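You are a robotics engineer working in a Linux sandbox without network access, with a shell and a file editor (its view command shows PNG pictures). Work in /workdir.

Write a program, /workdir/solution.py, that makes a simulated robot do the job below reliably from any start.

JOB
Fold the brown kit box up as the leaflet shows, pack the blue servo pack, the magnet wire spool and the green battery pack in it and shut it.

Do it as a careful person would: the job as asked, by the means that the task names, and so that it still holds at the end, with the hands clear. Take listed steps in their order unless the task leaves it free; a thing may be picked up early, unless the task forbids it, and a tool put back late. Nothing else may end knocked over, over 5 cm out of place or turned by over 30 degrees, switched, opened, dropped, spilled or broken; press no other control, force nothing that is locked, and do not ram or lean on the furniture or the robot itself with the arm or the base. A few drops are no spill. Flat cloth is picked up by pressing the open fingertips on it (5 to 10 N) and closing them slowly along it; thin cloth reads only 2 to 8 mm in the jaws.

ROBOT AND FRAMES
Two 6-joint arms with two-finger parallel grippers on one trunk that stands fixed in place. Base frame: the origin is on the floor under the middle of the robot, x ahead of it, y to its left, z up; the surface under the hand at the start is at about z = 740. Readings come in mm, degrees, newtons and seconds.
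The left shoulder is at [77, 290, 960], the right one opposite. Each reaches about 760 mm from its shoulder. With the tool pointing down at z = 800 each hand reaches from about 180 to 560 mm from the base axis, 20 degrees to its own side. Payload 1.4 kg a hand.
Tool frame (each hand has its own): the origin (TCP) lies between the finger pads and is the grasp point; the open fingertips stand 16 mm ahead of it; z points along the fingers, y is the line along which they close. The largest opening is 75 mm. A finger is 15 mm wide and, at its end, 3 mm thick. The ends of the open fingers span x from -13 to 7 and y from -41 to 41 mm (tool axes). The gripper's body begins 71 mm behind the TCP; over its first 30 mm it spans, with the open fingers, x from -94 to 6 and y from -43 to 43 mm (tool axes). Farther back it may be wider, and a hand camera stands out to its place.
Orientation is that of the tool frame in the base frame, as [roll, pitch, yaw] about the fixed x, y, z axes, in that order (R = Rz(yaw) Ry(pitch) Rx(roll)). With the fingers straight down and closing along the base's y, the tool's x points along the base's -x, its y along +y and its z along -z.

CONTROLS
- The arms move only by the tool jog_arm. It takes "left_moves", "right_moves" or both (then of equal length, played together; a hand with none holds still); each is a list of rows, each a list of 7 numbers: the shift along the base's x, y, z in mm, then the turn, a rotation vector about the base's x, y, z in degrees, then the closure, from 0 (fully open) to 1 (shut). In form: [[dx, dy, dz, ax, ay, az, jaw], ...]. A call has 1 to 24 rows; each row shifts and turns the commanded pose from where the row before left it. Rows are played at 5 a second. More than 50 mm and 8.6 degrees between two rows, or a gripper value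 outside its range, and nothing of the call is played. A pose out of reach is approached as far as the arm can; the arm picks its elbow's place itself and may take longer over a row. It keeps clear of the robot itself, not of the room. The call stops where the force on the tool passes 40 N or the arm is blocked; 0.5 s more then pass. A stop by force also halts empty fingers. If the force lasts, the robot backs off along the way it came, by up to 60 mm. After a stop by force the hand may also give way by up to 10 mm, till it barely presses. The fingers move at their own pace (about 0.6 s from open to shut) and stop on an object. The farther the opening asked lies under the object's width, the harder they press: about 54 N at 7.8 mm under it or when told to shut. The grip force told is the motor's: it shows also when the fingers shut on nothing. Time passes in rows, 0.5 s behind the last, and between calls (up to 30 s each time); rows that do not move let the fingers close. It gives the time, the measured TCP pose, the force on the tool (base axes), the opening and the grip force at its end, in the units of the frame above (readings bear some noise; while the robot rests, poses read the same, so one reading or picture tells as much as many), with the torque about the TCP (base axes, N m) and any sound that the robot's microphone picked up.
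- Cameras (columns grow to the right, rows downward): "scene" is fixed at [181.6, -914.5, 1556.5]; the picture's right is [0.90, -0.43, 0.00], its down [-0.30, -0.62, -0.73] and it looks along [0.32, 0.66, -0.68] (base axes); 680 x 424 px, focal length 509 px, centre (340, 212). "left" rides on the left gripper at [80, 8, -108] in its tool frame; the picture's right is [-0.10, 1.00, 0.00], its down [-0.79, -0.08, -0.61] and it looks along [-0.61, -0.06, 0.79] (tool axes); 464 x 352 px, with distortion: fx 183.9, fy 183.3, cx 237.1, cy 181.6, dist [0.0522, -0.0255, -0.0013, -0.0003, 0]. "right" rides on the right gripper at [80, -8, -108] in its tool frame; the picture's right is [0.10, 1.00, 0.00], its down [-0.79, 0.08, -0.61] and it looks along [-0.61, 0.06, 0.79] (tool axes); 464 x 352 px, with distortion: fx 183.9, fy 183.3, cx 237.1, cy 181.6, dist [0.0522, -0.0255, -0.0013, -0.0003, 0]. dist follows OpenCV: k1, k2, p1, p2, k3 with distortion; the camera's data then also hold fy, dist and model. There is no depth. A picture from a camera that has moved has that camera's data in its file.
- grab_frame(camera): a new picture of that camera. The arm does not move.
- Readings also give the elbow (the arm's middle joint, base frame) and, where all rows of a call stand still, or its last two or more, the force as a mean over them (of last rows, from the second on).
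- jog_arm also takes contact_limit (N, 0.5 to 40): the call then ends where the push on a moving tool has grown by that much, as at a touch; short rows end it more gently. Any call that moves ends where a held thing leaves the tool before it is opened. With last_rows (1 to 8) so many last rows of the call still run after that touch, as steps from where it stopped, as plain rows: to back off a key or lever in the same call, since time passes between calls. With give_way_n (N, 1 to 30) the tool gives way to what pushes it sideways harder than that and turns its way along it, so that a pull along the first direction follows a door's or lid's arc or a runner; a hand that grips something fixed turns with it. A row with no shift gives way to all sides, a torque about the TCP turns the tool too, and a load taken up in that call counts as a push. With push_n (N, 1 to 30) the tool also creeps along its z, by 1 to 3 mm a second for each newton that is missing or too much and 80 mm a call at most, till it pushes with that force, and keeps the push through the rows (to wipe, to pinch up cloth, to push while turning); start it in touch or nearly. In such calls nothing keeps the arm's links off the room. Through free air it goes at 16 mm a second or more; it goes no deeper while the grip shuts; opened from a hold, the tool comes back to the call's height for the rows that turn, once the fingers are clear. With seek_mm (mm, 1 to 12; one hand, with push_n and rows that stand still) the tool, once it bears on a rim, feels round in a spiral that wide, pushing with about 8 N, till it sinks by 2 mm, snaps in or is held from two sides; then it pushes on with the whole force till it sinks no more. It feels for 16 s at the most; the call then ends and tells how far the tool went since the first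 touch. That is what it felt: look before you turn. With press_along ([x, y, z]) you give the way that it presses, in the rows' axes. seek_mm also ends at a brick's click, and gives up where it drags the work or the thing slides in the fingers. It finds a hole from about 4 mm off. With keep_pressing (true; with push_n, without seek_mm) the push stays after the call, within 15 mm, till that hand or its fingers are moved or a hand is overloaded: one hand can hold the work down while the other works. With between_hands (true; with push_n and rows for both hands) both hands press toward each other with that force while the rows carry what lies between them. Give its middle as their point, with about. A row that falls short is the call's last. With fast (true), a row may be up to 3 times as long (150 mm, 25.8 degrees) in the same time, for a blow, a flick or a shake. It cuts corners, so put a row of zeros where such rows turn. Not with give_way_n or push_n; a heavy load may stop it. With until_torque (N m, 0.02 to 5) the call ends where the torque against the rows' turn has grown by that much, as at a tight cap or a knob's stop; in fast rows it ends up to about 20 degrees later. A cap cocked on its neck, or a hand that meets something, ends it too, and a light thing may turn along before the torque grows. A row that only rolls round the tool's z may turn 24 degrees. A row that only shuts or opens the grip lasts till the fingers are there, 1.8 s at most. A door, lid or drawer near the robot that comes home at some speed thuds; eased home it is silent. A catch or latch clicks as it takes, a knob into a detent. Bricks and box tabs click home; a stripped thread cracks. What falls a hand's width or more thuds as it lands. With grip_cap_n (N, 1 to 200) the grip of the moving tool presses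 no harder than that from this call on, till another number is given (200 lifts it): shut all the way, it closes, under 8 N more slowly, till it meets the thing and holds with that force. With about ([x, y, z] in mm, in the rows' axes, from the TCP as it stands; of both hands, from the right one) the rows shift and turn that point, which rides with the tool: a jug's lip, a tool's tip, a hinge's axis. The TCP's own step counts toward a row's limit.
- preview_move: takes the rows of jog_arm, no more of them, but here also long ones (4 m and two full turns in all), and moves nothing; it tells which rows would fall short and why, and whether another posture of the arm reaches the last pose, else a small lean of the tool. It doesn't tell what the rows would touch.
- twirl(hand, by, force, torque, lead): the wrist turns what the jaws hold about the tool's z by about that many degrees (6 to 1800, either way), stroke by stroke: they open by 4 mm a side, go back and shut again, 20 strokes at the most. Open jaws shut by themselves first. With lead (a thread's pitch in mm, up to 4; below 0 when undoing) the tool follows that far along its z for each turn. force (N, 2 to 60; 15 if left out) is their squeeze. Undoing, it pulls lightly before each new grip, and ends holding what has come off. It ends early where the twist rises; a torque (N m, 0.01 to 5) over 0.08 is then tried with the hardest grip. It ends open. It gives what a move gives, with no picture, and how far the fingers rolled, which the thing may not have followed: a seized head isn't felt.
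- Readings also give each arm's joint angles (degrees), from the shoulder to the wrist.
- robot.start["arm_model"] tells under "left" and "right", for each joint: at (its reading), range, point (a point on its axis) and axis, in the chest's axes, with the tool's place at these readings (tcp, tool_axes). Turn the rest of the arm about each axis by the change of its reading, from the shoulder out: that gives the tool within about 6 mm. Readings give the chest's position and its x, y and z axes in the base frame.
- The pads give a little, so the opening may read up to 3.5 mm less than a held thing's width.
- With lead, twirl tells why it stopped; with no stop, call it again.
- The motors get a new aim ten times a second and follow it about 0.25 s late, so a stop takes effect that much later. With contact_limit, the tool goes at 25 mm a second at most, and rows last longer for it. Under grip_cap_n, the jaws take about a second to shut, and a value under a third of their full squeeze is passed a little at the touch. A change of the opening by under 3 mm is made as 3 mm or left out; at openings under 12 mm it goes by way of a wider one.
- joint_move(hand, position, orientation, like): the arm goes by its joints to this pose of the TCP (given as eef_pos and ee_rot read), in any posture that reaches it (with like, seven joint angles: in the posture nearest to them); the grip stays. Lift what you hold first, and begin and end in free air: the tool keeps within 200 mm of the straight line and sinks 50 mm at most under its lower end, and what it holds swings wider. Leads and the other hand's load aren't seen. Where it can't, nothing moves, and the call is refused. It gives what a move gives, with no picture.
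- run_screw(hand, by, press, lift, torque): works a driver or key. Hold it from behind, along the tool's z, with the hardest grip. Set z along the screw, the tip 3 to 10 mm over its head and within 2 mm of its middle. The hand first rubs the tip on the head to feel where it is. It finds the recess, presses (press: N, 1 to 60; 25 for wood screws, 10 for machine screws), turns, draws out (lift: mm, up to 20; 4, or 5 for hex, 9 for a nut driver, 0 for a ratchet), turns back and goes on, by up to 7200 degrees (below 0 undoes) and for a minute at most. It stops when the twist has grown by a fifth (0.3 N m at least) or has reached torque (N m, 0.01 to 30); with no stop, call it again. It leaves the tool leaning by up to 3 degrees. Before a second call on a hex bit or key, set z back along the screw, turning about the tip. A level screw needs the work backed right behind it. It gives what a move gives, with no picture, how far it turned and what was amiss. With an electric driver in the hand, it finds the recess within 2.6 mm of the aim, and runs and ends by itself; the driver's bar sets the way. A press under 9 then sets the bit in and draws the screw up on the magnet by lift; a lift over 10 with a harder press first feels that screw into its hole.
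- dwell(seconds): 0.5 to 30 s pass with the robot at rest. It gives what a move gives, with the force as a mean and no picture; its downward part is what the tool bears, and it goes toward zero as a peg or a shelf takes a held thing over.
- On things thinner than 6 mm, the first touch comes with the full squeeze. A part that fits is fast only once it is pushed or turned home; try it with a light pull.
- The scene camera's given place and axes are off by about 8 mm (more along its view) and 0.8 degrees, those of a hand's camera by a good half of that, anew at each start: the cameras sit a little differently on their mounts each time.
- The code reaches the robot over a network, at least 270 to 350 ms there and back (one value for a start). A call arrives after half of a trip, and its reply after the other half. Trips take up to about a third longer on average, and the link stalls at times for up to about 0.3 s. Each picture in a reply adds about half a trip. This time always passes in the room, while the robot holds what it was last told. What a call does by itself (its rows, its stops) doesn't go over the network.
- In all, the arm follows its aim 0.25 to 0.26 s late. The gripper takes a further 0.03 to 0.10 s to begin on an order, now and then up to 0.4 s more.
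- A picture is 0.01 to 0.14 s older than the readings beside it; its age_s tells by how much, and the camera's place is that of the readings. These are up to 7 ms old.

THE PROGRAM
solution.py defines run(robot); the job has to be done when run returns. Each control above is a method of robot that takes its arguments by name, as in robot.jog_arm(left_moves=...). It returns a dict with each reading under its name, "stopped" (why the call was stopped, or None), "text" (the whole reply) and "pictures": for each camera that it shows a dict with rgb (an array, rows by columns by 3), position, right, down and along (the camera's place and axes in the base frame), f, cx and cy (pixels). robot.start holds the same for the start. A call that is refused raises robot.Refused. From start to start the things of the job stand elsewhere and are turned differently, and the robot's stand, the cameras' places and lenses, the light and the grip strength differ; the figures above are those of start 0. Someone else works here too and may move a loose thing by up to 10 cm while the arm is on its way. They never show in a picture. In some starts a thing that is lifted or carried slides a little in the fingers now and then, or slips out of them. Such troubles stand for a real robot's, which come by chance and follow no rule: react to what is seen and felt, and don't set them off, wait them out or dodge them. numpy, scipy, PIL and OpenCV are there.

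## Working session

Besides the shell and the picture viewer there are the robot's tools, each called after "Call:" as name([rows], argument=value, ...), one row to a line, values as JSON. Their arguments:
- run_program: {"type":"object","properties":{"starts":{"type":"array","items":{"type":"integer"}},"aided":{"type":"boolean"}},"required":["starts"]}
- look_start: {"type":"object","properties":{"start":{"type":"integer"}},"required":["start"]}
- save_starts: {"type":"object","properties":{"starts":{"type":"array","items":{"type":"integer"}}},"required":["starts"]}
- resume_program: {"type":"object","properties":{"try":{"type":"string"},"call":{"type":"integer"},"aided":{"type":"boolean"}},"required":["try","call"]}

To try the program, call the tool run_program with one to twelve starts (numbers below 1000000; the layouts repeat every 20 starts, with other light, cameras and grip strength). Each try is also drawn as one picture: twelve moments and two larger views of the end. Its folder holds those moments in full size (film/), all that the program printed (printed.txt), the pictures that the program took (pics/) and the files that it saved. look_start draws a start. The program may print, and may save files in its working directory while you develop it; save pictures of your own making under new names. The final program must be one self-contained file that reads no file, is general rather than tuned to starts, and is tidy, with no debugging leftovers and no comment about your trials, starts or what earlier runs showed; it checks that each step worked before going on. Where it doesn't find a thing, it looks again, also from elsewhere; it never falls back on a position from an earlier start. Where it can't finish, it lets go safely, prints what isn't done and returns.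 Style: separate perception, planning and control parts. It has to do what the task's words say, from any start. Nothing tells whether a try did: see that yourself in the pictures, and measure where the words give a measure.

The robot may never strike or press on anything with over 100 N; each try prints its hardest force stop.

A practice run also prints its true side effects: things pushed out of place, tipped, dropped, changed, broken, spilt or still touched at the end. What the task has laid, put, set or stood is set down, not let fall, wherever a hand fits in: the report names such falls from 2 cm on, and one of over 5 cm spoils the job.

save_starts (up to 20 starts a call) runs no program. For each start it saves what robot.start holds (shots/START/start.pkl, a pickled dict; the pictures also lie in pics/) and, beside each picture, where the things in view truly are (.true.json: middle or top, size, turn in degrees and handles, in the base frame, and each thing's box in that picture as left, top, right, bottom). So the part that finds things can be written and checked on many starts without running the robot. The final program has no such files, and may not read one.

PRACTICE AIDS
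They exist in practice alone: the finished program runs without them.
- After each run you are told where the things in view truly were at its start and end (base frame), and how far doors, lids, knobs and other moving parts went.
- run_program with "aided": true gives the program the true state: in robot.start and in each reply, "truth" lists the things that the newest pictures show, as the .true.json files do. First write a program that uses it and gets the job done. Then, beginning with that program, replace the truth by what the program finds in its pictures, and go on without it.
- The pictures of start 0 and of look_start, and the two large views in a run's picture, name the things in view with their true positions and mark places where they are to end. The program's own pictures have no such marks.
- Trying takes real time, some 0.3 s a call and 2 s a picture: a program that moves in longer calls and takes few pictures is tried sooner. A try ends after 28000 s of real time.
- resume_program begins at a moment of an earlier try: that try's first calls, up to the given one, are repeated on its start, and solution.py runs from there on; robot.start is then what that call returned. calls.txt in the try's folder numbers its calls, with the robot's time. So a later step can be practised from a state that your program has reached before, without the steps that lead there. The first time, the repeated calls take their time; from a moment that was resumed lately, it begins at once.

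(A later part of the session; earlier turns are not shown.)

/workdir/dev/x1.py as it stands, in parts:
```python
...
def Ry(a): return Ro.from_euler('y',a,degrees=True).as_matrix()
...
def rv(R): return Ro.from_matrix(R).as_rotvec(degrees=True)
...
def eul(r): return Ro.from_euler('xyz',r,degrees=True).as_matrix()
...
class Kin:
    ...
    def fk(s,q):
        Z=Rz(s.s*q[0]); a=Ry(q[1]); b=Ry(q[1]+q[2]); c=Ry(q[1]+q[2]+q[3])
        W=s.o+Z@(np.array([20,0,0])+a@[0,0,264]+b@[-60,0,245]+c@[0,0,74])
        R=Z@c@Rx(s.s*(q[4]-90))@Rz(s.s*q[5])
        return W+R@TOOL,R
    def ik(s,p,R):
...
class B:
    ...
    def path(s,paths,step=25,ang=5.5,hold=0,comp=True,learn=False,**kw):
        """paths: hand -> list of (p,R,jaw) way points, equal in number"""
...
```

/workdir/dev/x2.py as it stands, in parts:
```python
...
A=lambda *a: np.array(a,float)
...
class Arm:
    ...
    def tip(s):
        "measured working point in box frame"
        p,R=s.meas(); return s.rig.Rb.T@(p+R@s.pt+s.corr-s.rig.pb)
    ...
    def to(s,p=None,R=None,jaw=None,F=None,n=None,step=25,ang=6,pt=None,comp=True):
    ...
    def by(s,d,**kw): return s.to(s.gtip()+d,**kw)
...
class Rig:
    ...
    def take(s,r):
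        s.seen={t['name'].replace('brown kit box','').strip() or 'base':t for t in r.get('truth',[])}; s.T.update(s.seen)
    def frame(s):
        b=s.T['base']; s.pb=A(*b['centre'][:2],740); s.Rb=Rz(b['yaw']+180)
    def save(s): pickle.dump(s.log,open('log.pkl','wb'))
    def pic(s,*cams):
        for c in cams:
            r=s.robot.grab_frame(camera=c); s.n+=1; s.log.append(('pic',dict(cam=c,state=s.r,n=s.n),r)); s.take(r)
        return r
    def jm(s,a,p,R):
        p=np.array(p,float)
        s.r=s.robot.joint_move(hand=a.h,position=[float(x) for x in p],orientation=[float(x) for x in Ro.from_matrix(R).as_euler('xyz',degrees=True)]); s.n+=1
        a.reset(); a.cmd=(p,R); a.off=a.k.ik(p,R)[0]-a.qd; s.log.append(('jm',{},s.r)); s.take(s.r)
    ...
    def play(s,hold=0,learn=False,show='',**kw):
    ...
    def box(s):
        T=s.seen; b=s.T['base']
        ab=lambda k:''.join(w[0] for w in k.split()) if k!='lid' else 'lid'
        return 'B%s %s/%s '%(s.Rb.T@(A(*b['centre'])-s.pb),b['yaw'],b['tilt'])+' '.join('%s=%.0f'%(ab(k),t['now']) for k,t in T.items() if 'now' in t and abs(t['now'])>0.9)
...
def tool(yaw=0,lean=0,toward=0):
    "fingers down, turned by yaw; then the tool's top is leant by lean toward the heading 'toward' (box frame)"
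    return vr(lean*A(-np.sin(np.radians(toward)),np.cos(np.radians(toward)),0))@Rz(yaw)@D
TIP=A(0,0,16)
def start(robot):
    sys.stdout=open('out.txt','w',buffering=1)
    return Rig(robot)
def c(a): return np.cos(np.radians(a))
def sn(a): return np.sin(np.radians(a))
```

```bash
cd /workdir; cat $(ls -d runs/*|tail -1)/out.txt
```

```text
4 above l g[40. 50. 25.] e[ 0.3 -1.2 -1.9] F[-3.6  1.8  0.9] w0.0 r g[-145.  -20.   30.] e[-3.5  2.2 -2.2] F[-1.3 -5.1  0.4] B[0. 0. 1.] -179.0/0 
6 down l g[40. 50.  3.] e[-5.6  1.3 -3.3] F[-0.9  1.9 21.6] w0.0 r g[-145.  -20.    3.] e[-3.6 -2.6  1.9] F[-1.2  1.9  9.9] B[0. 0. 1.] -179.0/0 
7 edge r g[-133.  -20.    3.] e[ 6.1 -6.   2.3] F[-8.9 -3.   1.4] B[ 1. -1.  1.] -178.0/0 
8 lift 5 r g[-133.3  -20.     4.3] e[ 3.  -8.5 -0.2] F[-7.1 -1.2 -3.3] B[ 3.  -2.1  1. ] -177.0/0 rs=3
9 lift 10 r g[-132.9  -20.     8.6] e[ 3.  -9.3 -3.6] F[-7.3 -0.8 -2.8] B[ 3.  -2.1  1. ] -177.0/0 rs=4
10 lift 15 r g[-132.1  -20.    12.8] e[  3.7 -11.7  -4.7] F[-5.8 -1.1 -4. ] B[ 4.9 -3.1  1. ] -176.0/0 rs=8
11 lift 20 r g[-130.9  -20.    17. ] e[41.1  1.1  9.7] F[-0.9 -0.1 -2. ] B[ 4.9 -3.1  1. ] -176.0/0 
12 lift 25 r g[-129.4  -20.    21. ] e[41.8  3.3  7.3] F[-0.6 -1.1 -2. ] B[ 4.9 -3.1  1. ] -176.0/0 
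13 lift 30 r g[-127.5  -20.    24.9] e[40.9  4.7  6.6] F[-0.9 -1.1 -0.8] B[ 4.9 -3.1  1. ] -176.0/0 
15 under r g[-113.5  -20.    20.3] e[22.5  8.5  5.1] F[-2.  -3.5  0.5] B[ 4.9 -3.1  1. ] -176.0/0 
16 fold 47 r g[-108.8  -20.    26.3] e[ 1.7 -2.5  1.2] F[-1.  -2.8 -1. ] B[ 4.9 -3.1  1. ] -176.0/0 
17 fold 60 r g[-102.8  -20.    31.1] e[-0.3 -3.8 -0.8] F[-1.1 -2.3 -2. ] B[ 4.9 -3.1  1. ] -176.0/0 
19   back 47 r g[-108.8  -20.    26.3] e[ 1.9 -2.2  1.3] F[1.9 1.8 0.6] B[ 4.9 -3.1  1. ] -176.0/0 
20   back 35 r g[-113.5  -20.    20.3] e[ 1.2 -3.8  0.6] F[0.1 0.3 1.7] B[ 4.9 -3.1  1. ] -176.0/0 
21   back 22 r g[-116.9  -20.    13.5] e[ 1.7 -3.5  0.4] F[ 0.4 -0.2  1.9] B[ 4.9 -3.1  1. ] -176.0/0 
22   back 10 r g[-118.7  -20.     6.1] e[ 1.6 -3.2 -0.2] F[ 0.2 -0.2  2.3] B[ 4.9 -3.1  1. ] -176.0/0 
23 fold 50 r g[-107.6  -20.    27.3] e[ 3.  -1.7  1.6] F[-0.3  0.8 -1.2] B[ 4.9 -3.1  1. ] -176.0/0 
24 fold 90 r g[-85.5 -20.   36.5] e[ 2.7 -2.7  2. ] F[-2.9 -4.4 -0.3] B[ 4.9 -3.1  1. ] -176.0/0 
26   back 71 r g[-96.7 -20.   34.2] e[ 0.5 -4.7 -2. ] F[ 2.6  4.5 -0.9] B[ 4.9 -3.1  1. ] -176.0/0 
27   back 52 r g[-106.5  -20.    28.4] e[ 0.9 -4.  -2.6] F[ 2.7  4.9 -1.2] B[ 4.9 -3.1  1. ] -176.0/0 
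28   back 33 r g[-113.9  -20.    19.7] e[ 0.4 -5.6 -3.2] F[0.3 0.9 0.7] B[ 4.9 -3.1  1. ] -176.0/0 
29   back 15 r g[-118.2  -20.     9.1] e[ 1.2 -3.7 -0.2] F[0.5 0.6 1.7] B[ 4.9 -3.1  1. ] -176.0/0 
30 fold 67 r g[-98.8 -20.   33.3] e[ 2.3 -2.1 -0.1] F[ 0.   0.4 -2.2] B[ 4.9 -3.1  1. ] -176.0/0 
31 fold 120 r g[-67.8 -20.   32.6] e[ 2.  -3.2  0.9] F[-3.2 -5.3  0.7] B[ 4.9 -3.1  1. ] -176.0/0 
33   back 101 r g[-78.6 -20.   36.1] e[-0.4 -5.  -4.1] F[ 2.7  3.7 -1.6] B[ 4.9 -4.1  1. ] -176.0/0 
34   back 82 r g[-90.1 -20.   36. ] e[ 0.  -4.2 -4.3] F[ 3.   4.8 -1. ] B[ 4.9 -4.1  1. ] -176.0/0 
35   back 63 r g[-100.8  -20.    32.2] e[-0.4 -4.  -3.8] F[ 2.8  5.2 -1.2] B[ 4.9 -4.1  1. ] -176.0/0 
36   back 45 r g[-109.8  -20.    25.2] e[-0.2 -3.6 -3.1] F[ 2.7  4.5 -1.8] B[ 4.9 -4.1  1. ] -176.0/0 
37 fold 97 r g[-80.9 -20.   36.4] e[ 1.2 -1.9  2.6] F[-2.3 -4.7  1. ] B[ 4.9 -4.1  1. ] -176.0/0 
38 fold 150 r g[-54.4 -20.   20.3] e[ 2.7 -2.4  0.9] F[-3.7 -5.4  0.6] B[ 4.9 -4.1  1. ] -176.0/0 
40   back 131 r g[-62.1 -20.   28.8] e[-1.5 -7.4 -4.4] F[ 2.3  2.6 -1.7] B[ 4.9 -4.1  1. ] -176.0/0 
41   back 112 r g[-72.  -20.   34.4] e[ 0.8 -4.4 -2.4] F[ 3.5  4.4 -0.7] B[ 4.9 -4.1  1. ] -176.0/0 
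42   back 93 r g[-83.2 -20.   36.5] e[ 0.5 -3.8 -3.4] F[ 3.8  5.6 -1.1] B[ 4.9 -4.1  1. ] -176.0/0 
43   back 75 r g[-94.5 -20.   34.9] e[ 0.7 -4.8 -3.8] F[ 3.3  4.8 -1.3] B[ 4.9 -4.1  1. ] -176.0/0 
B[ 4.9 -4.1  1. ] -176.0/0 
```

```bash
cd /workdir; cat > dev/kp.py <<'EOF'
import sys,glob; sys.path.insert(0,'/workdir/dev')
from x2 import *
def jac6(k,q):
    p,R=k.fk(q); J=[]
    for i in range(6):
        p2,R2=k.fk(q+np.eye(6)[i]*.01); J.append(np.r_[(p2-p)/1000/np.radians(.01),rv(R2@R.T)/.01])
    return np.array(J).T
for f in sys.argv[1:]:
    log=pickle.load(open('/workdir/runs/'+f+'/log.pkl','rb'))
    for h in H:
        k=Kin(h); X=[];Y=[]
        for kind,d,r in log:
            if kind!='jog' or h not in d['cmd']: continue
            q=k.ik(np.array(r[h+'_eef_pos']),eul(r[h+'_ee_rot']))[0]; qc=k.ik(*d['cmd'][h])[0]
            X.append(np.radians(qc-q)); Y.append(-jac6(k,q).T@np.r_[r[h+'_contact_force'],r[h+'_ft_torque']])
        X=np.array(X);Y=np.array(Y)
        if len(X)<8: continue
        o=[]
        for i in range(6):
            M=np.c_[X[:,i],np.ones(len(X))]; s=np.linalg.lstsq(M,Y[:,i],rcond=None)[0]; o.append('%.1f(%.2f,%.2f)'%(s[0],s[1],np.std(Y[:,i]-M@s)))
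        print(f,h,len(X),*o)
EOF
python3 dev/kp.py 009_start15 009_start3 010_start15 011_start15
```

```text
009_start15 left 15 12.7(-0.03,0.26) 2.1(0.08,0.58) 58.8(-0.00,0.60) -11.4(-0.03,0.67) 4.0(0.06,0.14) -0.2(-0.02,0.09)
009_start15 right 15 -17.3(0.14,0.24) -9.8(-0.05,0.54) 92.1(-0.02,0.91) -23.8(0.10,1.00) 6.5(-0.06,0.12) 5.6(0.01,0.12)
009_start3 left 15 20.9(-0.03,0.33) -1.7(-0.10,0.46) 4.6(-0.14,0.98) -2.3(0.03,0.67) 1.2(0.03,0.15) 0.4(0.00,0.08)
009_start3 right 15 13.9(0.17,0.30) -12.9(-0.15,0.45) 87.6(-0.24,0.41) -40.6(-0.25,0.86) 0.4(-0.03,0.12) 5.2(0.02,0.10)
010_start15 right 35 48.5(-0.14,0.46) 17.5(0.09,1.11) 91.9(0.27,0.66) 5.1(0.05,1.00) 9.7(-0.01,0.15) 11.5(0.02,0.06)
011_start15 right 34 54.7(-0.16,0.43) 14.3(-0.06,0.98) 74.7(0.43,0.56) 5.5(0.05,0.94) 10.7(-0.02,0.12) 10.7(0.01,0.06)
```

```bash
cd /workdir; cat > dev/kp2.py <<'EOF'
import sys,glob; sys.path.insert(0,'/workdir/dev')
from x2 import *
from kp import jac6
np.set_printoptions(precision=2,suppress=True,linewidth=200)
from scipy.optimize import least_squares
Dd=[]
for f in ['008_start15','010_start15','011_start15','009_start15']:
    log=pickle.load(open('/workdir/runs/'+f+'/log.pkl','rb'))
    for h in H:
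        k=Kin(h)
        for kind,d,r in log:
            if kind!='jog' or r['stopped']: continue
            cm=d.get('cmd',d.get('c'))
            if h not in cm or (f[:3]=='008' and h=='right'): continue
            q=k.ik(np.array(r[h+'_eef_pos']),eul(r[h+'_ee_rot']))[0]; qc=k.ik(*cm[h])[0]
            Dd.append((h,np.radians(qc-q),jac6(k,q),np.array(r.get(h+'_mean force',r[h+'_contact_force'])),np.array(r[h+'_ft_torque'])))
print(len(Dd))
def model(x,lag,J,mode):
    tau=x[:6]*lag
    if mode==0:
        W=-np.linalg.solve(J.T,tau); return W[:3],W[3:]
    if mode==1:
        F=-np.linalg.lstsq(J[:3].T,tau,rcond=None)[0]; return F,-np.linalg.lstsq(J[3:].T,tau+J[:3].T@F,rcond=None)[0]
    if mode==2:
        S=np.diag([1,1,1,x[6],x[6],x[6]]); M=J.T@S; W=-S@np.linalg.solve(M.T@M+x[7]**2*np.eye(6),M.T@tau); return W[:3],W[3:]
for mode in (0,1,2):
    def res(x): return np.concatenate([np.r_[model(x,l,J,mode)[0]-F,10*(model(x,l,J,mode)[1]-T)] for h,l,J,F,T in Dd])
    s=least_squares(res,[80,80,80,10,10,10,.1,.01],loss='soft_l1'); r=res(s.x).reshape(-1,6)
    print(mode,s.x,r.std(0))
EOF
sed -i 's/^for f in sys.argv\[1:\]:/for f in sys.argv[1:] if __name__=="__main__" else []:/' dev/kp.py; python3 dev/kp2.py
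```

```text
124
0 [17.37  3.77  2.72  0.35  3.23  3.38  0.1   0.01] [2.62 2.82 7.07 0.87 0.92 0.42]
1 [48.87 50.   55.13 13.99  8.3   7.95  0.1   0.01] [1.21 1.86 2.96 1.18 1.3  0.43]
2 [28.53 16.02 -0.86  3.84 13.87 35.75  0.    0.  ] [2.49 2.91 5.6  0.44 0.91 0.46]
```

```bash
cd /workdir; cat > solution.py <<'EOF'
import sys; sys.path.insert(0,'/workdir/dev')
from x2 import *
def run(robot):
    g=start(robot); L,R=g.arms
    try:
        g.jm(L,[310,300,920],D); g.jm(R,[330,-300,900],D)
        g.pic('scene'); g.frame()
        R.to(A(-105,-50,25),tool(0,25,-90),1,pt=TIP)
        L.to(A(-105,142,30),tool(0,12,90),0,pt=A(0,37.5,16))
        g.play(learn=True,show='above'); g.pic('left')
        R.to(A(-105,-50,3),step=8).to(F=A(0,0,-20))
        L.to(A(-105,142,1),step=8).to(F=A(0,0,-4))
        g.play(hold=1,show='down')
        L.to(A(-105,130,1),n=3).to(F=A(0,-9,-2),n=2); g.play(hold=1,show='edge')
        t0=L.tip(); L.corr=L.corr+g.Rb@(A(0,129.8,0)-t0)*[0,1,1]
        def P(th,r=42): return A(-105,71.2+r*c(th)+1.5*sn(th),r*sn(th)+1.5-1.5*c(th))
        def Fq(th,fr,ft): return A(0,-fr*c(th)-ft*sn(th),-fr*sn(th)+ft*c(th))
        for th in (5,10,15,20,25,30,40):
            L.to(P(th,58.6),F=Fq(th,9,1),n=2); g.play(hold=1,show='lift %d'%th)
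        g.pic('left')
        L.to(P(45,58.6),tool(0,25,90),F=Fq(45,3,2),n=3); g.play(hold=1,show='ease')
        L.to(P(45),F=A(0,0,0),n=3); g.play(hold=1,show='under')
        last=45
        for th in (60,90,120,150):
            for t in np.linspace(last,th,3)[1:]: L.to(P(t),n=2); g.play(hold=1,show='fold %d'%t)
            g.pic('left')
            back=max(10,th-75)
            for t in np.linspace(th,back,4)[1:]: L.to(P(t),n=2); g.play(hold=1,show='  back %d'%t)
            last=back
        g.pic('left','scene')
        g.robot.dwell(seconds=20); g.take(g.robot.dwell(seconds=1)); print(g.box())
    finally: g.save()
EOF
```

```text
(no output)
```

Call:
run_program(starts=[15], aided=true)

```text
start 15: the program ran to its end; ended at 82 s after 45 calls; force stops 0; side effects: kit box right side is still touched; picture: runs/012_start15/film.png
truly, at the start (base frame, mm): brown kit box middle [370.0, 62.0, 741.0], turned -179.0 degrees; blue servo pack middle [599.0, 108.0, 752.0], turned 80.0 degrees; brown kit box inside top [370.0, 60.0, 743.0], turned -179.0 degrees; magnet wire spool middle [598.0, -19.0, 751.0], turned 16.0 degrees; green battery pack middle [564.0, -115.0, 751.0], turned -117.0 degrees; brown kit box right lid wing middle [276.0, -137.0, 741.0], turned to 0.0 degrees (shut 90.0, open 0.0); brown kit box right front ear middle [259.0, 160.0, 741.0], turned to -0.0 degrees (shut 90.0, open 0.0); brown kit box front wall middle [368.0, 161.0, 741.0], turned to -0.0 degrees (shut 90.0, open 0.0); brown kit box lid middle [374.0, -132.0, 741.0], turned to 0.0 degrees (shut 90.0, open 0.0); brown kit box wall top middle [367.0, 189.0, 741.0], turned to -0.0 degrees (shut 90.0, open 0.0); brown kit box right side middle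 [261.0, 59.0, 741.0], turned to -0.0 degrees (shut 90.0, open 0.0); brown kit box right back ear middle [264.0, -39.0, 741.0], turned to 0.0 degrees (shut 90.0, open 0.0); brown kit box inner wall middle [367.0, 216.0, 741.0], turned to 0.0 degrees (shut 90.0, open 0.0); brown kit box back wall middle [372.0, -38.0, 741.0], turned to -0.0 degrees (shut 90.0, open 0.0); brown kit box lid flap middle [376.0, -221.0, 741.0], turned to 0.0 degrees (shut 90.0, open 0.0); brown kit box left lid wing middle [472.0, -133.0, 741.0], turned to 0.0 degrees (shut 90.0, open 0.0)
truly, at the end (base frame, mm): brown kit box middle [373.0, 53.0, 741.0], turned 179.0 degrees; blue servo pack middle [599.0, 108.0, 752.0], turned 80.0 degrees; brown kit box inside top [373.0, 51.0, 743.0], turned 179.0 degrees; magnet wire spool middle [598.0, -19.0, 751.0], turned 16.0 degrees; green battery pack middle [564.0, -115.0, 751.0], turned -117.0 degrees; brown kit box right back ear middle [263.0, -45.0, 742.0], turned to 0.1 degrees (shut 90.0, open 0.0); brown kit box right side middle [264.0, 54.0, 741.0], turned to -0.0 degrees (shut 90.0, open 0.0); brown kit box right front ear middle [265.0, 154.0, 742.0], turned to 1.0 degrees (shut 90.0, open 0.0); brown kit box back wall middle [372.0, -47.0, 741.0], turned to 0.0 degrees (shut 90.0, open 0.0); brown kit box front wall middle [374.0, 152.0, 742.0], turned to 0.0 degrees (shut 90.0, open 0.0); brown kit box right lid wing middle [273.0, -143.0, 742.0], turned to 0.0 degrees (shut 90.0, open 0.0); brown kit box wall top middle [374.0, 180.0, 742.0], turned to -0.0 degrees (shut 90.0, open 0.0); brown kit box inner wall middle [374.0, 207.0, 742.0], turned to -0.0 degrees (shut 90.0, open 0.0); brown kit box lid middle [371.0, -141.0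, 742.0], turned to -0.0 degrees (shut 90.0, open 0.0); brown kit box left back ear middle [480.0, -47.0, 742.0], turned to 0.0 degrees (shut 90.0, open 0.0); brown kit box left side middle [481.0, 51.0, 742.0], turned to -0.0 degrees (shut 90.0, open 0.0)
truly, parts that move: brown kit box right lid wing turns from 90 (shut) to 0 (open) degrees: 0 at the start, 0 to 0 on the way, 0 at the end; brown kit box right front ear turns from 90 (shut) to 0 (open) degrees: -0 at the start, -0 to 1.1 on the way, 1 at the end; brown kit box front wall turns from 90 (shut) to 0 (open) degrees: -0 at the start, -0 to -0 on the way, 0 at the end; brown kit box lid turns from 90 (shut) to 0 (open) degrees: 0 at the start, 0 to 0 on the way, -0 at the end; brown kit box wall top turns from 90 (shut) to 0 (open) degrees: -0 at the start, -0 to -0 on the way, -0 at the end; brown kit box right side turns from 90 (shut) to 0 (open) degrees: -0 at the start, -0 to -0 on the way, -0 at the end; brown kit box right back ear turns from 90 (shut) to 0 (open) degrees: 0 at the start, 0 to 0.1 on the way, 0.1 at the end; brown kit box inner wall turns from 90 (shut) to 0 (open) degrees: 0 at the start, 0 to 0 on the way, -0 at the end
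```

```bash
cd /workdir; cat $(ls -d runs/*|tail -1)/out.txt
```

```text
4 above l g[-105.  142.   30.] e[-4.1  0.8 -2.8] F[-0.4  1.1  1.5] r g[-105.  -50.   25.] e[-1.   2.3 -1.2] F[-1.1 -2.5  1. ] w0.0 B[0. 0. 1.] -179.0/0 
6 NOTE [('right hand out of reach, approached as far as the arm can', "row 4 (row 4: the arm would meet the robot's body; short by 20.0 mm and 3.0 degrees)")]
6 down l g[-105.  142.    1.] e[-1.8 -0.3  0. ] F[ 0.2 -0.2  2.7] r g[-105.  -50.    3.] e[-6.4 -2.4  2.1] F[-1.2 -1.6  5.7] w0.0 B[0. 0. 2.] -179.0/0 
7 edge l g[-105.  130.    1.] e[10.1 -8.1  2.4] F[-2.5  6.5  1.1] B[ 1.9 -6.   1. ] 180.0/0 rfe=1
8 lift 5 l g[-105.   129.7    5.1] e[ 20.3 -37.9  13.7] F[ 0.9  0.3 -1.9] B[  2.8 -10.1   1. ] 180.0/0 rfe=1
9 lift 10 l g[-105.   129.2   10.2] e[ 21.8 -38.2  12.1] F[ 1.3  0.9 -1.9] B[  2.8 -10.1   1. ] 180.0/0 rfe=1
10 lift 15 l g[-105.   128.2   15.2] e[ 19.8 -37.9  11.4] F[ 0.1  0.2 -3.2] B[  2.8 -10.1   1. ] 180.0/0 rfe=1
11 lift 20 l g[-105.   126.8   20.1] e[ 17.2 -37.1   9.6] F[ 0.1 -0.3 -3.2] B[  2.8 -10.1   1. ] 180.0/0 rfe=1
12 lift 25 l g[-105.   124.9   24.9] e[ 17.6 -36.7   8.7] F[ 1.  -0.3 -3.8] B[  2.8 -10.1   1. ] 180.0/0 rfe=1
13 lift 30 l g[-105.   122.7   29.5] e[ 14.9 -35.4   7.8] F[-0.2 -0.8 -3.3] B[  2.8 -10.1   1. ] 180.0/0 rfe=1
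14 lift 40 l g[-105.   117.1   38. ] e[ 12.5 -31.    5.1] F[ 0.7  1.4 -2.2] B[  2.8 -10.1   1. ] 180.0/0 rfe=1
16 ease l g[-105.   113.7   41.9] e[  8.2 -14.8   8. ] F[ 3.5 -1.6 -0.4] B[  2.8 -10.1   1. ] 180.0/0 rfe=1
17 under l g[-105.   102.    30.1] e[ 2.6 -1.3  3. ] F[0.5 0.6 0.6] B[  2.8 -10.1   1. ] 180.0/0 rfe=1
18 fold 52 l g[-105.    98.    33.9] e[ 3.  -1.2  4.5] F[ 0.   0.9 -2.6] B[  2.8 -10.1   1. ] 180.0/0 rfe=1
19 fold 60 l g[-105.    93.5   37.1] e[ 2.1 -1.7  4.4] F[ 0.3  1.1 -2.7] B[  2.8 -10.1   1. ] 180.0/0 rfe=1
21   back 43 l g[-105.   102.8   29.2] e[ 3.3 -2.4  3.6] F[ 0.5 -1.   2.6] B[  2.8 -10.1   1. ] 180.0/0 rfe=1
22   back 26 l g[-105.   109.4   19. ] e[ 2.9 -1.6  3.3] F[-0.4  0.6  3.1] B[  2.8 -10.1   1. ] 180.0/0 rfe=1
23   back 10 l g[-105.   112.8    7.3] e[ 2.8 -2.3  3.3] F[ 0.1 -0.3  1.8] B[  2.8 -10.1   1. ] 180.0/0 rfe=1
24 fold 50 l g[-105.    99.3   32.7] e[ 5.6 -3.2  6.2] F[ 0.8  1.3 -2.1] B[  2.8 -10.1   1. ] 179.0/0 rfe=1
25 fold 90 l g[-105.    72.7   43.5] e[ 2.8 -2.6  5.3] F[ 0.   0.2 -2.2] B[  2.8 -10.1   1. ] 179.0/0 rfe=1
27   back 65 l g[-105.    90.3   38.9] e[ 3.3 -2.   4.3] F[ 4.2 -0.5 -1.3] B[  2.8 -10.1   1. ] 179.0/0 rfe=1
28   back 40 l g[-105.   104.3   27.3] e[ 1.2 -3.   1.8] F[ 0.1 -1.7  2. ] B[  2.8 -10.1   1. ] 179.0/0 rfe=1
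29   back 15 l g[-105.   112.2   10.9] e[ 2.2 -2.7  2.8] F[-1.3 -1.   2.5] B[  2.8 -10.1   1. ] 179.0/0 rfe=1
30 fold 67 l g[-105.    88.7   39.7] e[ 6.6 -4.2  6.7] F[ 0.2 -0.4 -1.2] B[  2.8 -10.1   1. ] 179.0/0 rfe=1
31 fold 120 l g[-105.    51.5   38.6] e[ 3.2 -3.   2.6] F[-1.7  2.1  0.9] B[  2.8 -10.1   1. ] 179.0/0 rfe=1
33   back 95 l g[-105.    69.    43.5] e[ 3.7 -2.5  4.2] F[ 3.1 -2.3 -1.7] B[  2.8 -10.1   1. ] 179.0/0 rfe=1
34   back 70 l g[-105.    87.    40.5] e[ 1.3 -2.6  2.8] F[ 3.8 -2.1 -1.7] B[  2.8 -10.1   1. ] 179.0/0 rfe=1
35   back 45 l g[-105.   102.    30.1] e[ 2.1 -2.8  2. ] F[-0.4 -0.9  2.4] B[  2.8 -10.1   1. ] 179.0/0 rfe=1
36 fold 97 l g[-105.    67.2   43.3] e[ 3.  -1.6  2.7] F[-1.2  1.5  0. ] B[  2.8 -10.1   1. ] 179.0/0 rfe=1
37 fold 150 l g[-105.    35.6   23.8] e[ 1.3 -2.3  3.3] F[-1.9  2.9  1.6] B[  2.8 -10.1   1. ] 179.0/0 rfe=1
39   back 125 l g[-105.    48.3   36.8] e[ 1.9 -1.7  3.5] F[ 1.2 -2.3 -1.6] B[  2.8 -10.1   1. ] 179.0/0 rfe=1
40   back 100 l g[-105.    65.4   43.1] e[ 3.1 -2.4  4.9] F[ 2.7 -1.8 -0.9] B[  2.8 -10.1   1. ] 179.0/0 rfe=1
41   back 75 l g[-105.    83.5   41.7] e[ 2.3 -1.8  4.7] F[ 3.4 -2.6 -1.7] B[  2.8 -10.1   1. ] 179.0/0 rfe=1
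B[ 2.8 -9.1  1. ] 179.0/0 rfe=1
```

```bash
cd /workdir; cat > solution.py <<'EOF'
import sys; sys.path.insert(0,'/workdir/dev')
from x2 import *
def run(robot):
    g=start(robot); L,R=g.arms
    try:
        g.jm(L,[310,300,920],D); g.jm(R,[330,-300,900],D)
        g.pic('scene'); g.frame(); U=105
        R.to(A(U,-50,25),tool(45,25,-135),1,pt=TIP)
        L.to(A(U,142,30),tool(0,12,90),0,pt=A(0,37.5,16))
        g.play(learn=True,show='above'); g.pic('left')
        R.to(A(U,-50,3),step=8).to(F=A(0,0,-20))
        L.to(A(U,142,0),step=8).to(F=A(0,0,-5))
        g.play(hold=1,show='down')
        L.to(A(U,130,0),n=3).to(F=A(0,-9,-3),n=2); g.play(hold=1,show='edge')
        t0=L.tip(); L.corr=L.corr+g.Rb@(A(U,129.8,0)-t0)*[1,1,1]
        def P(th,r=42): return A(U,71.2+r*c(th)+1.5*sn(th),r*sn(th)+1.5-1.5*c(th))
        def Fq(th,fr,ft): return A(0,-fr*c(th)-ft*sn(th),-fr*sn(th)+ft*c(th))
        for th in (5,10,15,20,25,30,40):
            L.to(P(th,58.6),F=Fq(th,9,0),n=2); g.play(hold=1,show='lift %d'%th)
        g.pic('left')
        if g.T['left front ear']['now']<10: return
        L.to(P(45,58.6),tool(0,25,90),F=Fq(45,3,2),n=3); g.play(hold=1,show='ease')
        L.to(P(45),F=A(0,0,0),n=3); g.play(hold=1,show='under')
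        last=45
        for th in (60,90,120,150):
            for t in np.linspace(last,th,3)[1:]: L.to(P(t),n=2); g.play(hold=1,show='fold %d'%t)
            g.pic('left')
            back=max(10,th-75)
            for t in np.linspace(th,back,4)[1:]: L.to(P(t),n=2); g.play(hold=1,show='  back %d'%t)
            last=back
        g.pic('left','scene')
        g.robot.dwell(seconds=20); g.take(g.robot.dwell(seconds=1)); print(g.box())
    finally: g.save()
EOF
```

```text
(no output)
```

Call:
run_program(starts=[15], aided=true)

```text
start 15: the program ran to its end; ended at 82 s after 45 calls; force stops 0; side effects: kit box left side is still touched; kit box left front ear is still touched; picture: runs/013_start15/film.png
truly, at the start (base frame, mm): brown kit box middle [370.0, 62.0, 741.0], turned -179.0 degrees; blue servo pack middle [599.0, 108.0, 752.0], turned 80.0 degrees; brown kit box inside top [370.0, 60.0, 743.0], turned -179.0 degrees; magnet wire spool middle [598.0, -19.0, 751.0], turned 16.0 degrees; green battery pack middle [564.0, -115.0, 751.0], turned -117.0 degrees; brown kit box right lid wing middle [276.0, -137.0, 741.0], turned to 0.0 degrees (shut 90.0, open 0.0); brown kit box right front ear middle [259.0, 160.0, 741.0], turned to -0.0 degrees (shut 90.0, open 0.0); brown kit box front wall middle [368.0, 161.0, 741.0], turned to -0.0 degrees (shut 90.0, open 0.0); brown kit box lid middle [374.0, -132.0, 741.0], turned to 0.0 degrees (shut 90.0, open 0.0); brown kit box wall top middle [367.0, 189.0, 741.0], turned to -0.0 degrees (shut 90.0, open 0.0); brown kit box right side middle [261.0, 59.0, 741.0], turned to -0.0 degrees (shut 90.0, open 0.0); brown kit box right back ear middle [264.0, -39.0, 741.0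], turned to 0.0 degrees (shut 90.0, open 0.0); brown kit box inner wall middle [367.0, 216.0, 741.0], turned to 0.0 degrees (shut 90.0, open 0.0); brown kit box back wall middle [372.0, -38.0, 741.0], turned to -0.0 degrees (shut 90.0, open 0.0); brown kit box lid flap middle [376.0, -221.0, 741.0], turned to 0.0 degrees (shut 90.0, open 0.0); brown kit box left lid wing middle [472.0, -133.0, 741.0], turned to 0.0 degrees (shut 90.0, open 0.0)
truly, at the end (base frame, mm): brown kit box middle [370.0, 61.0, 741.0], turned -179.0 degrees; blue servo pack middle [599.0, 108.0, 752.0], turned 80.0 degrees; brown kit box inside top [371.0, 60.0, 743.0], turned -179.0 degrees; magnet wire spool middle [598.0, -19.0, 751.0], turned 16.0 degrees; green battery pack middle [564.0, -115.0, 751.0], turned -117.0 degrees; brown kit box left back ear middle [481.0, -35.0, 742.0], turned to 0.9 degrees (shut 90.0, open 0.0); brown kit box left front ear middle [477.0, 150.0, 767.0], turned to 59.1 degrees (shut 90.0, open 0.0); brown kit box left side middle [479.0, 64.0, 741.0], turned to 0.0 degrees (shut 90.0, open 0.0); brown kit box back wall middle [373.0, -38.0, 742.0], turned to 0.2 degrees (shut 90.0, open 0.0); brown kit box front wall middle [368.0, 160.0, 742.0], turned to -0.0 degrees (shut 90.0, open 0.0); brown kit box wall top middle [368.0, 188.0, 742.0], turned to -0.0 degrees (shut 90.0, open 0.0); brown kit box left lid wing middle [473.0, -133.0, 742.0], turned to 0.0 degrees (shut 90.0, open 0.0); brown kit box inner wall middle [367.0, 216.0, 742.0], turned to -0.0 degrees (shut 90.0, open 0.0); brown kit box lid middle [375.0, -132.0, 742.0], turned to -0.1 degrees (shut 90.0, open 0.0); brown kit box right back ear middle [264.0, -40.0, 742.0], turned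 to 0.0 degrees (shut 90.0, open 0.0); brown kit box right side middle [262.0, 59.0, 742.0], turned to -0.0 degrees (shut 90.0, open 0.0)
truly, parts that move: brown kit box right lid wing turns from 90 (shut) to 0 (open) degrees: 0 at the start, 0 to 0 on the way, 0 at the end; brown kit box right front ear turns from 90 (shut) to 0 (open) degrees: -0 at the start, -0 to -0 on the way, -0 at the end; brown kit box front wall turns from 90 (shut) to 0 (open) degrees: -0 at the start, -0 to -0 on the way, -0 at the end; brown kit box lid turns from 90 (shut) to 0 (open) degrees: 0 at the start, -0.1 to 0 on the way, -0.1 at the end; brown kit box wall top turns from 90 (shut) to 0 (open) degrees: -0 at the start, -0 to -0 on the way, -0 at the end; brown kit box right side turns from 90 (shut) to 0 (open) degrees: -0 at the start, -0 to -0 on the way, -0 at the end; brown kit box right back ear turns from 90 (shut) to 0 (open) degrees: 0 at the start, 0 to 0 on the way, 0 at the end; brown kit box inner wall turns from 90 (shut) to 0 (open) degrees: 0 at the start, 0 to 0 on the way, -0 at the end
```

```bash
cd /workdir; cat $(ls -d runs/*|tail -1)/out.txt
```

```text
4 above l g[105. 142.  30.] e[-2.9 -0.2  0.2] F[-5.7  1.8  0.3] r g[105. -50.  25.] e[-2.5  0.7 -0.1] F[-3.7 -3.7  0.6] w0.0 B[0. 0. 1.] -179.0/0 
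6 down l g[105. 142.   0.] e[-1.6 -0.  -1.1] F[0.1 0.7 9.6] r g[105. -50.   3.] e[-8.3 -3.2 -3.3] F[-3.4 -2.2 27.1] w0.0 B[0. 0. 1.] -179.0/0 
7 edge l g[105. 130.   0.] e[-1.7 -6.3  0.2] F[-6.6  8.8  3.3] B[0. 0. 1.] -179.0/0 
8 lift 5 l g[105.  129.7   5.1] e[ 0.8 -0.7 -3.1] F[ 0.6  7.9 -2.8] B[-0. -1.  1.] -179.0/0 
9 lift 10 l g[105.  129.2  10.2] e[ 0.8 -0.2 -7.9] F[ 1.   8.4 -2.5] B[-0. -1.  1.] -179.0/0 
10 lift 15 l g[105.  128.2  15.2] e[ 0.4  0.9 -8.5] F[ 1.1  8.7 -2.2] B[-0. -1.  1.] -179.0/0 lfe=5
11 lift 20 l g[105.  126.8  20.1] e[ 0.6  1.6 -9.6] F[ 0.9  8.3 -1.8] B[-0. -1.  1.] -179.0/0 lfe=9
12 lift 25 l g[105.  124.9  24.9] e[ 0.4  3.  -9.8] F[ 1.   8.  -2.3] B[-0. -1.  1.] -179.0/0 lfe=13
13 lift 30 l g[105.  122.7  29.5] e[  0.6   4.6 -12.9] F[-0.1  9.  -1.8] B[-0. -1.  1.] -179.0/0 lfe=14
14 lift 40 l g[105.  117.1  38. ] e[  0.5   8.4 -14.8] F[0.1 7.3 0.2] B[-0. -1.  1.] -179.0/0 lfe=21
16 ease l g[105.  113.7  41.9] e[ 0.8  4.1 -1.7] F[4.7 2.3 1.7] B[-0. -1.  1.] -179.0/0 lfe=41
17 under l g[105.  102.   30.1] e[-0.2 20.3  1.8] F[-0.6  5.   4.1] B[-0. -1.  1.] -179.0/0 lfe=32
18 fold 52 l g[105.   98.   33.9] e[ 0.3 21.3  3. ] F[-3.9  3.9  2.3] B[-0. -1.  1.] -179.0/0 lfe=37
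19 fold 60 l g[105.   93.5  37.1] e[ 0.5 24.7  1.6] F[-0.3  5.1  0.7] B[-0. -1.  1.] -179.0/0 lfe=39
21   back 43 l g[105.  102.8  29.2] e[ 0.2 20.6  1.1] F[-0.7  3.3  3.8] B[-0. -1.  1.] -179.0/0 lfe=31
22   back 26 l g[105.  109.4  19. ] e[-0.1 20.  -1.7] F[-0.6  2.8  3.4] B[-0. -1.  1.] -179.0/0 lfe=17
23   back 10 l g[105.  112.8   7.3] e[ 0.  19.  -2.6] F[-0.5  2.3  2.1] B[-0. -1.  1.] -179.0/0 lfe=4
24 fold 50 l g[105.   99.3  32.7] e[ 0.7 23.6 -0.6] F[-0.1  4.9  0.7] B[-0. -1.  1.] -179.0/0 lfe=31
25 fold 90 l g[105.   72.7  43.5] e[ 0.4 38.7  0.7] F[-0.4  8.2  5. ] B[-0. -1.  1.] -179.0/0 lfe=46
27   back 65 l g[105.   90.3  38.9] e[ 0.9 24.3  3.5] F[5.6 3.5 3.4] B[-0. -1.  1.] -179.0/0 lfe=44
28   back 40 l g[105.  104.3  27.3] e[ 0.2 21.4 -1.5] F[-0.   3.2  4.2] B[-0. -1.  1.] -179.0/0 lfe=26
29   back 15 l g[105.  112.2  10.9] e[ 0.3 19.  -3.2] F[0.1 3.3 1.6] B[-0. -1.  1.] -179.0/0 lfe=7
30 fold 67 l g[105.   88.7  39.7] e[ 0.6 25.8  2.9] F[-0.4  3.9  1.1] B[-0. -1.  1.] -179.0/0 lfe=44
31 fold 120 l g[105.   51.5  38.6] e[ 1.5 21.9 21.2] F[-4.4  6.2  8.9] B[-0. -1.  1.] -179.0/0 lfe=88
33   back 95 l g[105.   69.   43.5] e[ 2.   2.8 17.4] F[5.1 0.6 6.4] B[-0. -1.  1.] -179.0/0 lfe=91
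34   back 70 l g[105.   87.   40.5] e[ 2.2 -4.5 19.2] F[4.6 0.  6.8] B[-0. -1.  1.] -179.0/0 lfe=82
35   back 45 l g[105.  102.   30.1] e[ 1.3 16.4  7.8] F[0.7 2.8 5.9] B[-0. -1.  1.] -179.0/0 lfe=40
36 fold 97 l g[105.   67.2  43.3] e[ 1.4 26.6 11.7] F[-2.1  6.   9.4] B[-0. -1.  1.] -179.0/0 lfe=68
37 NOTE [('left hand out of reach, approached as far as the arm can', 'row 2 (row 2: the arm would meet the other arm; short by 18.0 mm and 0.0 degrees)')]
37 fold 150 l g[105.   35.6  23.8] e[ 9.1 30.8 22.2] F[-2.2  3.8  1.6] B[-0. -1.  1.] -179.0/0 lfe=98
39   back 125 l g[105.   48.3  36.8] e[ 2.7 24.2  0.7] F[ 5.9 -0.8 -0.8] B[-0. -1.  1.] -179.0/0 lfe=92
40   back 100 l g[105.   65.4  43.1] e[-0.1 21.6  2.9] F[ 6.5 -1.5 -1.3] B[-0. -1.  1.] -179.0/0 lfe=76
41   back 75 l g[105.   83.5  41.7] e[-2.2 20.2  3.8] F[ 6.9 -0.4  0. ] B[-0. -1.  1.] -179.0/0 lfe=59
B[-0. -1.  1.] -179.0/0 lfe=59
```

```bash
cd /workdir; cat > solution.py <<'EOF'
import sys; sys.path.insert(0,'/workdir/dev')
from x2 import *
def run(robot):
    g=start(robot); L,R=g.arms
    try:
        g.jm(L,[310,300,920],D); g.jm(R,[330,-300,900],D)
        g.pic('scene'); g.frame(); U=105
        R.to(A(U,-60,25),tool(45,25,-135),1,pt=TIP)
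        L.to(A(U,142,30),tool(0,12,90),0,pt=A(0,37.5,16))
        g.play(learn=True); g.pic('left')
        R.to(A(U,-60,3),step=8).to(F=A(0,0,-20))
        L.to(A(U,142,0),step=8).to(F=A(0,0,-5))
        L.to(A(U,130,0),n=3).to(F=A(0,-9,-3),n=2); g.play(hold=1,show='edge')
        t0=L.tip(); L.corr=L.corr+g.Rb@(A(U,129.8,0)-t0)*[1,1,1]
        def P(th,r=42): return A(U,71.2+r*c(th)+1.5*sn(th),r*sn(th)+1.5-1.5*c(th))
        def Fq(th,fr,ft): return A(0,-fr*c(th)-ft*sn(th),-fr*sn(th)+ft*c(th))
        for th in (5,10,15,20,25,30,40,50): L.to(P(th,58.6),F=Fq(th,7-th/12,2),n=1)
        g.play(hold=2,show='lift')
        L.to(P(50,75),F=A(0,0,0),n=2); g.play(hold=2,show='released')
        L.to(A(U,145,30)).to(A(U,140,6),tool(0,30,90),1,pt=TIP); g.play(hold=1,show='before')
        L.corr=A(0,0,0)
        last=5
        for th in (75,100,125,150,170):
            for t in np.linspace(last,th,6): L.to(P(t,40)+3*A(0,sn(t),-c(t)),tool(0,30,90),n=1)
            g.play(hold=3,show='fold %d'%th)
            back=max(10,th-90)
            for t in np.linspace(th,back,6)[1:]: L.to(P(t,40)+3*A(0,sn(t),-c(t)),n=1)
            g.play(hold=1,show='  back %d'%t)
            last=back
        g.pic('left')
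        g.robot.dwell(seconds=20); g.take(g.robot.dwell(seconds=1)); print(g.box())
        L.to(A(U,150,40)).to(A(-60,200,120),tool(-30,0,0)); R.to(F=A(0,0,0)).by(A(0,0,60)); g.play()
        R.to(A(-30,-10,25),tool(60,25,-90)); g.play()
        R.to(A(-30,-10,3),step=8).to(F=A(0,0,-28)); g.play(hold=1,show='hold')
        V=5
        L.to(A(-145,V,30),tool(-90,12,180)@Ry(-20),0,pt=A(0,-37.5,16)); g.play(learn=True,show='above')
        g.pic('left')
    finally: g.save()
EOF
```

```text
(no output)
```

Call:
run_program(starts=[15], aided=true)

```text
start 15: the program ran to its end; ended at 77 s after 27 calls; force stops 0; side effects: kit box is still touched; picture: runs/014_start15/film.png
truly, at the start (base frame, mm): brown kit box middle [370.0, 62.0, 741.0], turned -179.0 degrees; blue servo pack middle [599.0, 108.0, 752.0], turned 80.0 degrees; brown kit box inside top [370.0, 60.0, 743.0], turned -179.0 degrees; magnet wire spool middle [598.0, -19.0, 751.0], turned 16.0 degrees; green battery pack middle [564.0, -115.0, 751.0], turned -117.0 degrees; brown kit box right lid wing middle [276.0, -137.0, 741.0], turned to 0.0 degrees (shut 90.0, open 0.0); brown kit box right front ear middle [259.0, 160.0, 741.0], turned to -0.0 degrees (shut 90.0, open 0.0); brown kit box front wall middle [368.0, 161.0, 741.0], turned to -0.0 degrees (shut 90.0, open 0.0); brown kit box lid middle [374.0, -132.0, 741.0], turned to 0.0 degrees (shut 90.0, open 0.0); brown kit box wall top middle [367.0, 189.0, 741.0], turned to -0.0 degrees (shut 90.0, open 0.0); brown kit box right side middle [261.0, 59.0, 741.0], turned to -0.0 degrees (shut 90.0, open 0.0); brown kit box right back ear middle [264.0, -39.0, 741.0], turned to 0.0 degrees (shut 90.0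, open 0.0); brown kit box inner wall middle [367.0, 216.0, 741.0], turned to 0.0 degrees (shut 90.0, open 0.0); brown kit box back wall middle [372.0, -38.0, 741.0], turned to -0.0 degrees (shut 90.0, open 0.0); brown kit box lid flap middle [376.0, -221.0, 741.0], turned to 0.0 degrees (shut 90.0, open 0.0); brown kit box left lid wing middle [472.0, -133.0, 741.0], turned to 0.0 degrees (shut 90.0, open 0.0)
truly, at the end (base frame, mm): brown kit box middle [371.0, 62.0, 741.0], turned -179.0 degrees; blue servo pack middle [599.0, 108.0, 752.0], turned 80.0 degrees; brown kit box inside top [371.0, 60.0, 743.0], turned -179.0 degrees; magnet wire spool middle [598.0, -19.0, 751.0], turned 16.0 degrees; green battery pack middle [564.0, -115.0, 751.0], turned -117.0 degrees; brown kit box right front ear middle [260.0, 160.0, 742.0], turned to 0.0 degrees (shut 90.0, open 0.0); brown kit box right side middle [262.0, 60.0, 742.0], turned to 0.3 degrees (shut 90.0, open 0.0); brown kit box back wall middle [373.0, -37.0, 742.0], turned to 0.1 degrees (shut 90.0, open 0.0); brown kit box right back ear middle [264.0, -39.0, 742.0], turned to 0.1 degrees (shut 90.0, open 0.0); brown kit box front wall middle [369.0, 161.0, 742.0], turned to 0.0 degrees (shut 90.0, open 0.0); brown kit box wall top middle [368.0, 189.0, 742.0], turned to -0.0 degrees (shut 90.0, open 0.0); brown kit box left side middle [479.0, 64.0, 742.0], turned to 0.0 degrees (shut 90.0, open 0.0); brown kit box inner wall middle [367.0, 216.0, 742.0], turned to -0.0 degrees (shut 90.0, open 0.0); brown kit box left back ear middle [481.0, -35.0, 742.0], turned to 0.9 degrees (shut 90.0, open 0.0); brown kit box left front ear middle [478.0, 137.0, 771.0], turned to 86.5 degrees (shut 90.0, open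 0.0); brown kit box lid middle [375.0, -131.0, 742.0], turned to -0.1 degrees (shut 90.0, open 0.0)
truly, parts that move: brown kit box right lid wing turns from 90 (shut) to 0 (open) degrees: 0 at the start, 0 to 0 on the way, 0 at the end; brown kit box right front ear turns from 90 (shut) to 0 (open) degrees: -0 at the start, -0 to -0 on the way, 0 at the end; brown kit box front wall turns from 90 (shut) to 0 (open) degrees: -0 at the start, -0 to 0.1 on the way, 0 at the end; brown kit box lid turns from 90 (shut) to 0 (open) degrees: 0 at the start, -0.1 to 0 on the way, -0.1 at the end; brown kit box wall top turns from 90 (shut) to 0 (open) degrees: -0 at the start, -0 to -0 on the way, -0 at the end; brown kit box right side turns from 90 (shut) to 0 (open) degrees: -0 at the start, -0 to 0.3 on the way, 0.3 at the end; brown kit box right back ear turns from 90 (shut) to 0 (open) degrees: 0 at the start, 0 to 0.1 on the way, 0.1 at the end; brown kit box inner wall turns from 90 (shut) to 0 (open) degrees: 0 at the start, 0 to 0 on the way, -0 at the end
```

```bash
cd /workdir; cat $(ls -d runs/*|tail -1)/out.txt
```

```text
6 edge l g[105. 130.   0.] e[-3.2 -6.2  0.2] F[-3.5  7.2  4. ] r g[105. -60.   3.] e[-8.4 -4.3 -3.6] F[-4.1 -2.5 27.6] w0.0 B[0. 0. 1.] -179.0/0 
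7 lift l g[105.  110.   45.4] e[0.7 2.  0.5] F[-0.2  3.5 -0.2] B[-0. -1.  1.] -179.0/0 lfe=48
8 released l g[105.  120.6  58. ] e[-1.5  2.4 -2.7] F[ 3.2 -1.  -1.5] B[-0. -1.  1.] -179.0/0 lfe=21
9 before l g[105. 140.   6.] e[-2.   3.7 -3.5] F[1.1 0.5 1.7] w0.0 B[0. 0. 1.] -179.0/0 lfe=16
10 fold 75 l g[105.   85.9  39. ] e[-0.9  5.2 -3.6] F[-0.1  0.5 -2.6] w0.0 B[0. 0. 1.] -179.0/0 lfe=63
11   back 10 l g[105.  111.4   4. ] e[ 0.1  1.6 -0.8] F[-0.5  0.7  2.1] w0.0 B[0. 0. 1.] -179.0/0 lfe=34
12 fold 100 l g[105.   68.7  41.7] e[ 0.2  2.8 -3.2] F[-1.6  1.7 -1.5] w0.0 B[0. 0. 1.] -179.0/0 lfe=88
13   back 10 l g[105.  111.4   4. ] e[-0.7  0.5 -0.9] F[0.7 0.2 2. ] w0.0 B[0. 0. 1.] -179.0/0 lfe=44
14 fold 125 l g[105.   51.9  36.8] e[0.6 1.6 1.1] F[-6.6  1.8  1.2] w0.0 B[0. 0. 1.] -179.0/0 lfe=114
15   back 35 l g[105.  106.5  20.8] e[-1.3 -0.7 -3.2] F[-0.  -0.9  1.7] w0.0 B[0. 0. 1.] -179.0/0 lfe=58
16 fold 150 l g[105.   38.8  25.4] e[-0.1  2.3  0.1] F[-5.   1.5  2.1] w0.0 B[0. 0. 1.] -179.0/0 lfe=140
17   back 60 l g[105.   95.1  33.9] e[-1.3  2.1 -2.2] F[ 0.3 -0.2  1.4] w0.0 B[0. 0. 1.] -179.0/0 lfe=73
18 fold 170 l g[105.   32.6  12.9] e[ 0.5 -0.2  1. ] F[-3.8  0.7  2.6] w0.0 B[0. 0. 1.] -179.0/0 lfe=162
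19   back 80 l g[105.   82.6  40.1] e[-2.8  2.7 -5.4] F[ 6.1 -1.  -2.5] w0.0 B[0. 0. 1.] -179.0/0 lfe=87
B[ 1. -0.  1.] -179.0/0 lfe=86
23 hold r g[-30. -10.   3.] e[-7.8 -7.4 -5.2] F[ 0.7 -1.1 33.5] w0.0 B[ 1. -0.  1.] -179.0/0 lfe=86
24 NOTE [('stopped', 'stopped in row 11 (left hand): the arm was blocked (arm near the other arm); the commanded pose is now the measured one'), ('stops so far', 1), ('stopped in row 11 (left hand)', 'the arm was blocked (arm near the other arm); the commanded pose is now the measured one')]
24 above l g[-142.3   43.2   39.3] e[0. 0. 0.] F[ 0.3 -1.1 -3.4] B[ 1. -0.  1.] -179.0/0 lfe=86
```

```bash
cd /workdir; cat > dev/lay.py <<'EOF'
import json,glob,numpy as np
def layout(i):
    T={}
    for c in ('scene','left','right'):
        d=json.load(open(f'/workdir/shots/{i}/pics/000_{c}.true.json'))
        for t in [v for v in d.values() if isinstance(v,list)][0]: T.setdefault(t['name'],t)
    return T
if __name__=='__main__':
  for i in range(20):
    T=layout(i); f=lambda n,y=True:('%4d %4d'%tuple(T[n]['centre'][:2])+(' %4d'%T[n].get('yaw',0) if y else '')) if n in T else '   -    -'+('    -' if y else '')
    b=T['brown kit box']
    print('%2d'%i,'box %d %4d %3d'%(*b['centre'][:2],b['yaw']%360-180),'| B',f('blue servo pack'),'S',f('magnet wire spool',0),'G',f('green battery pack'),'| blue',f('folded blue t-shirt',0),'red',f('red t-shirt',0),'grn',f('green t-shirt',0),'tray',f('blue tray',0),[k for k in T if not any(w in k for w in ('box','pack','spool','shirt','tray'))])
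EOF
python3 dev/lay.py
```

```text
 0 box 306   16 -14 | B  556  111   74 S  542   10 G  519 -115   67 | blue    -    - red    -    - grn    -    - tray    -    - []
 1 box 305   -3 -23 | B  550   15   24 S  555  -72 G  516 -204  -10 | blue    -    - red  295  301 grn    -    - tray    -    - []
 2 box 353   72  30 | B  559  133  -86 S  580    9 G  586 -106 -109 | blue    -    - red  345  402 grn    -    - tray    -    - []
 3 box 342   32 -25 | B  526  123  157 S  520   -8 G  545 -137  -77 | blue    -    - red    -    - grn    -    - tray    -    - []
 4 box 281  -13   3 | B  539   60  -81 S  549  -86 G  519 -194  -91 | blue    -    - red  295  301 grn    -    - tray    -    - []
 5 box 342   29  -8 | B  600  102 -121 S  595  -20 G  569 -163  154 | blue    -    - red  345  352 grn    -    - tray    -    - []
 6 box 327  -20   3 | B  599   72  -62 S  586  -22 G  574 -161   86 | blue    -    - red  345  301 grn    -    - tray    -    - []
 7 box 335   -9   5 | B  527   30   91 S  554  -98 G  541 -191  165 | blue    -    - red    -    - grn    -    - tray    -    - []
 8 box 340  105   4 | B  556  125  101 S  507    4 G  524 -105  173 | blue    -    - red  295  402 grn    -    - tray    -    - []
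 9 box 501  121 -14 | B  664  133   77 S  665   46 G  646 -105  130 | blue    -    - red  395  401 grn    -    - tray    -    - []
10 box 447    5  -6 | B  627   33  -22 S  649 -117 G  626 -201  110 | blue    -    - red  395  302 grn    -    - tray    -    - []
11 box 336  100   2 | B  577  175   99 S  606   42 G  553  -61   89 | blue    -    - red    -    - grn    -    - tray    -    - []
12 box 298   78  35 | B  551  172   88 S  535   24 G  553 -116  123 | blue    -    - red    -    - grn    -    - tray    -    - []
13 box 409   86  -2 | B  617   93   72 S  667  -18 G  644 -118 -139 | blue  446 -350 red  395  402 grn    -    - tray    -    - []
14 box 295  120  27 | B  567  214   23 S  536   88 G  537  -61 -108 | blue    -    - red    -    - grn    -    - tray    -    - []
15 box 370   62   1 | B  599  108   80 S  598  -19 G  564 -115 -117 | blue    -    - red    -    - grn    -    - tray    -    - []
16 box 397  133   1 | B  580  218 -103 S  603  122 G  595  -56  -14 | blue    -    - red  345  452 grn    -    - tray    -    - []
17 box 336   55   4 | B  580  123  176 S  584   33 G  589  -62  -92 | blue  396 -350 red  345  402 grn    -    - tray  329 -570 []
18 box 295  -95  19 | B  525   -1  -90 S  513 -101 G  550 -216  132 | blue    -    - red    -    - grn    -    - tray    -    - []
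19 box 361  141  19 | B  616  181   58 S  566   89 G  576    8  -69 | blue    -    - red    -    - grn    -    - tray    -    - []
```

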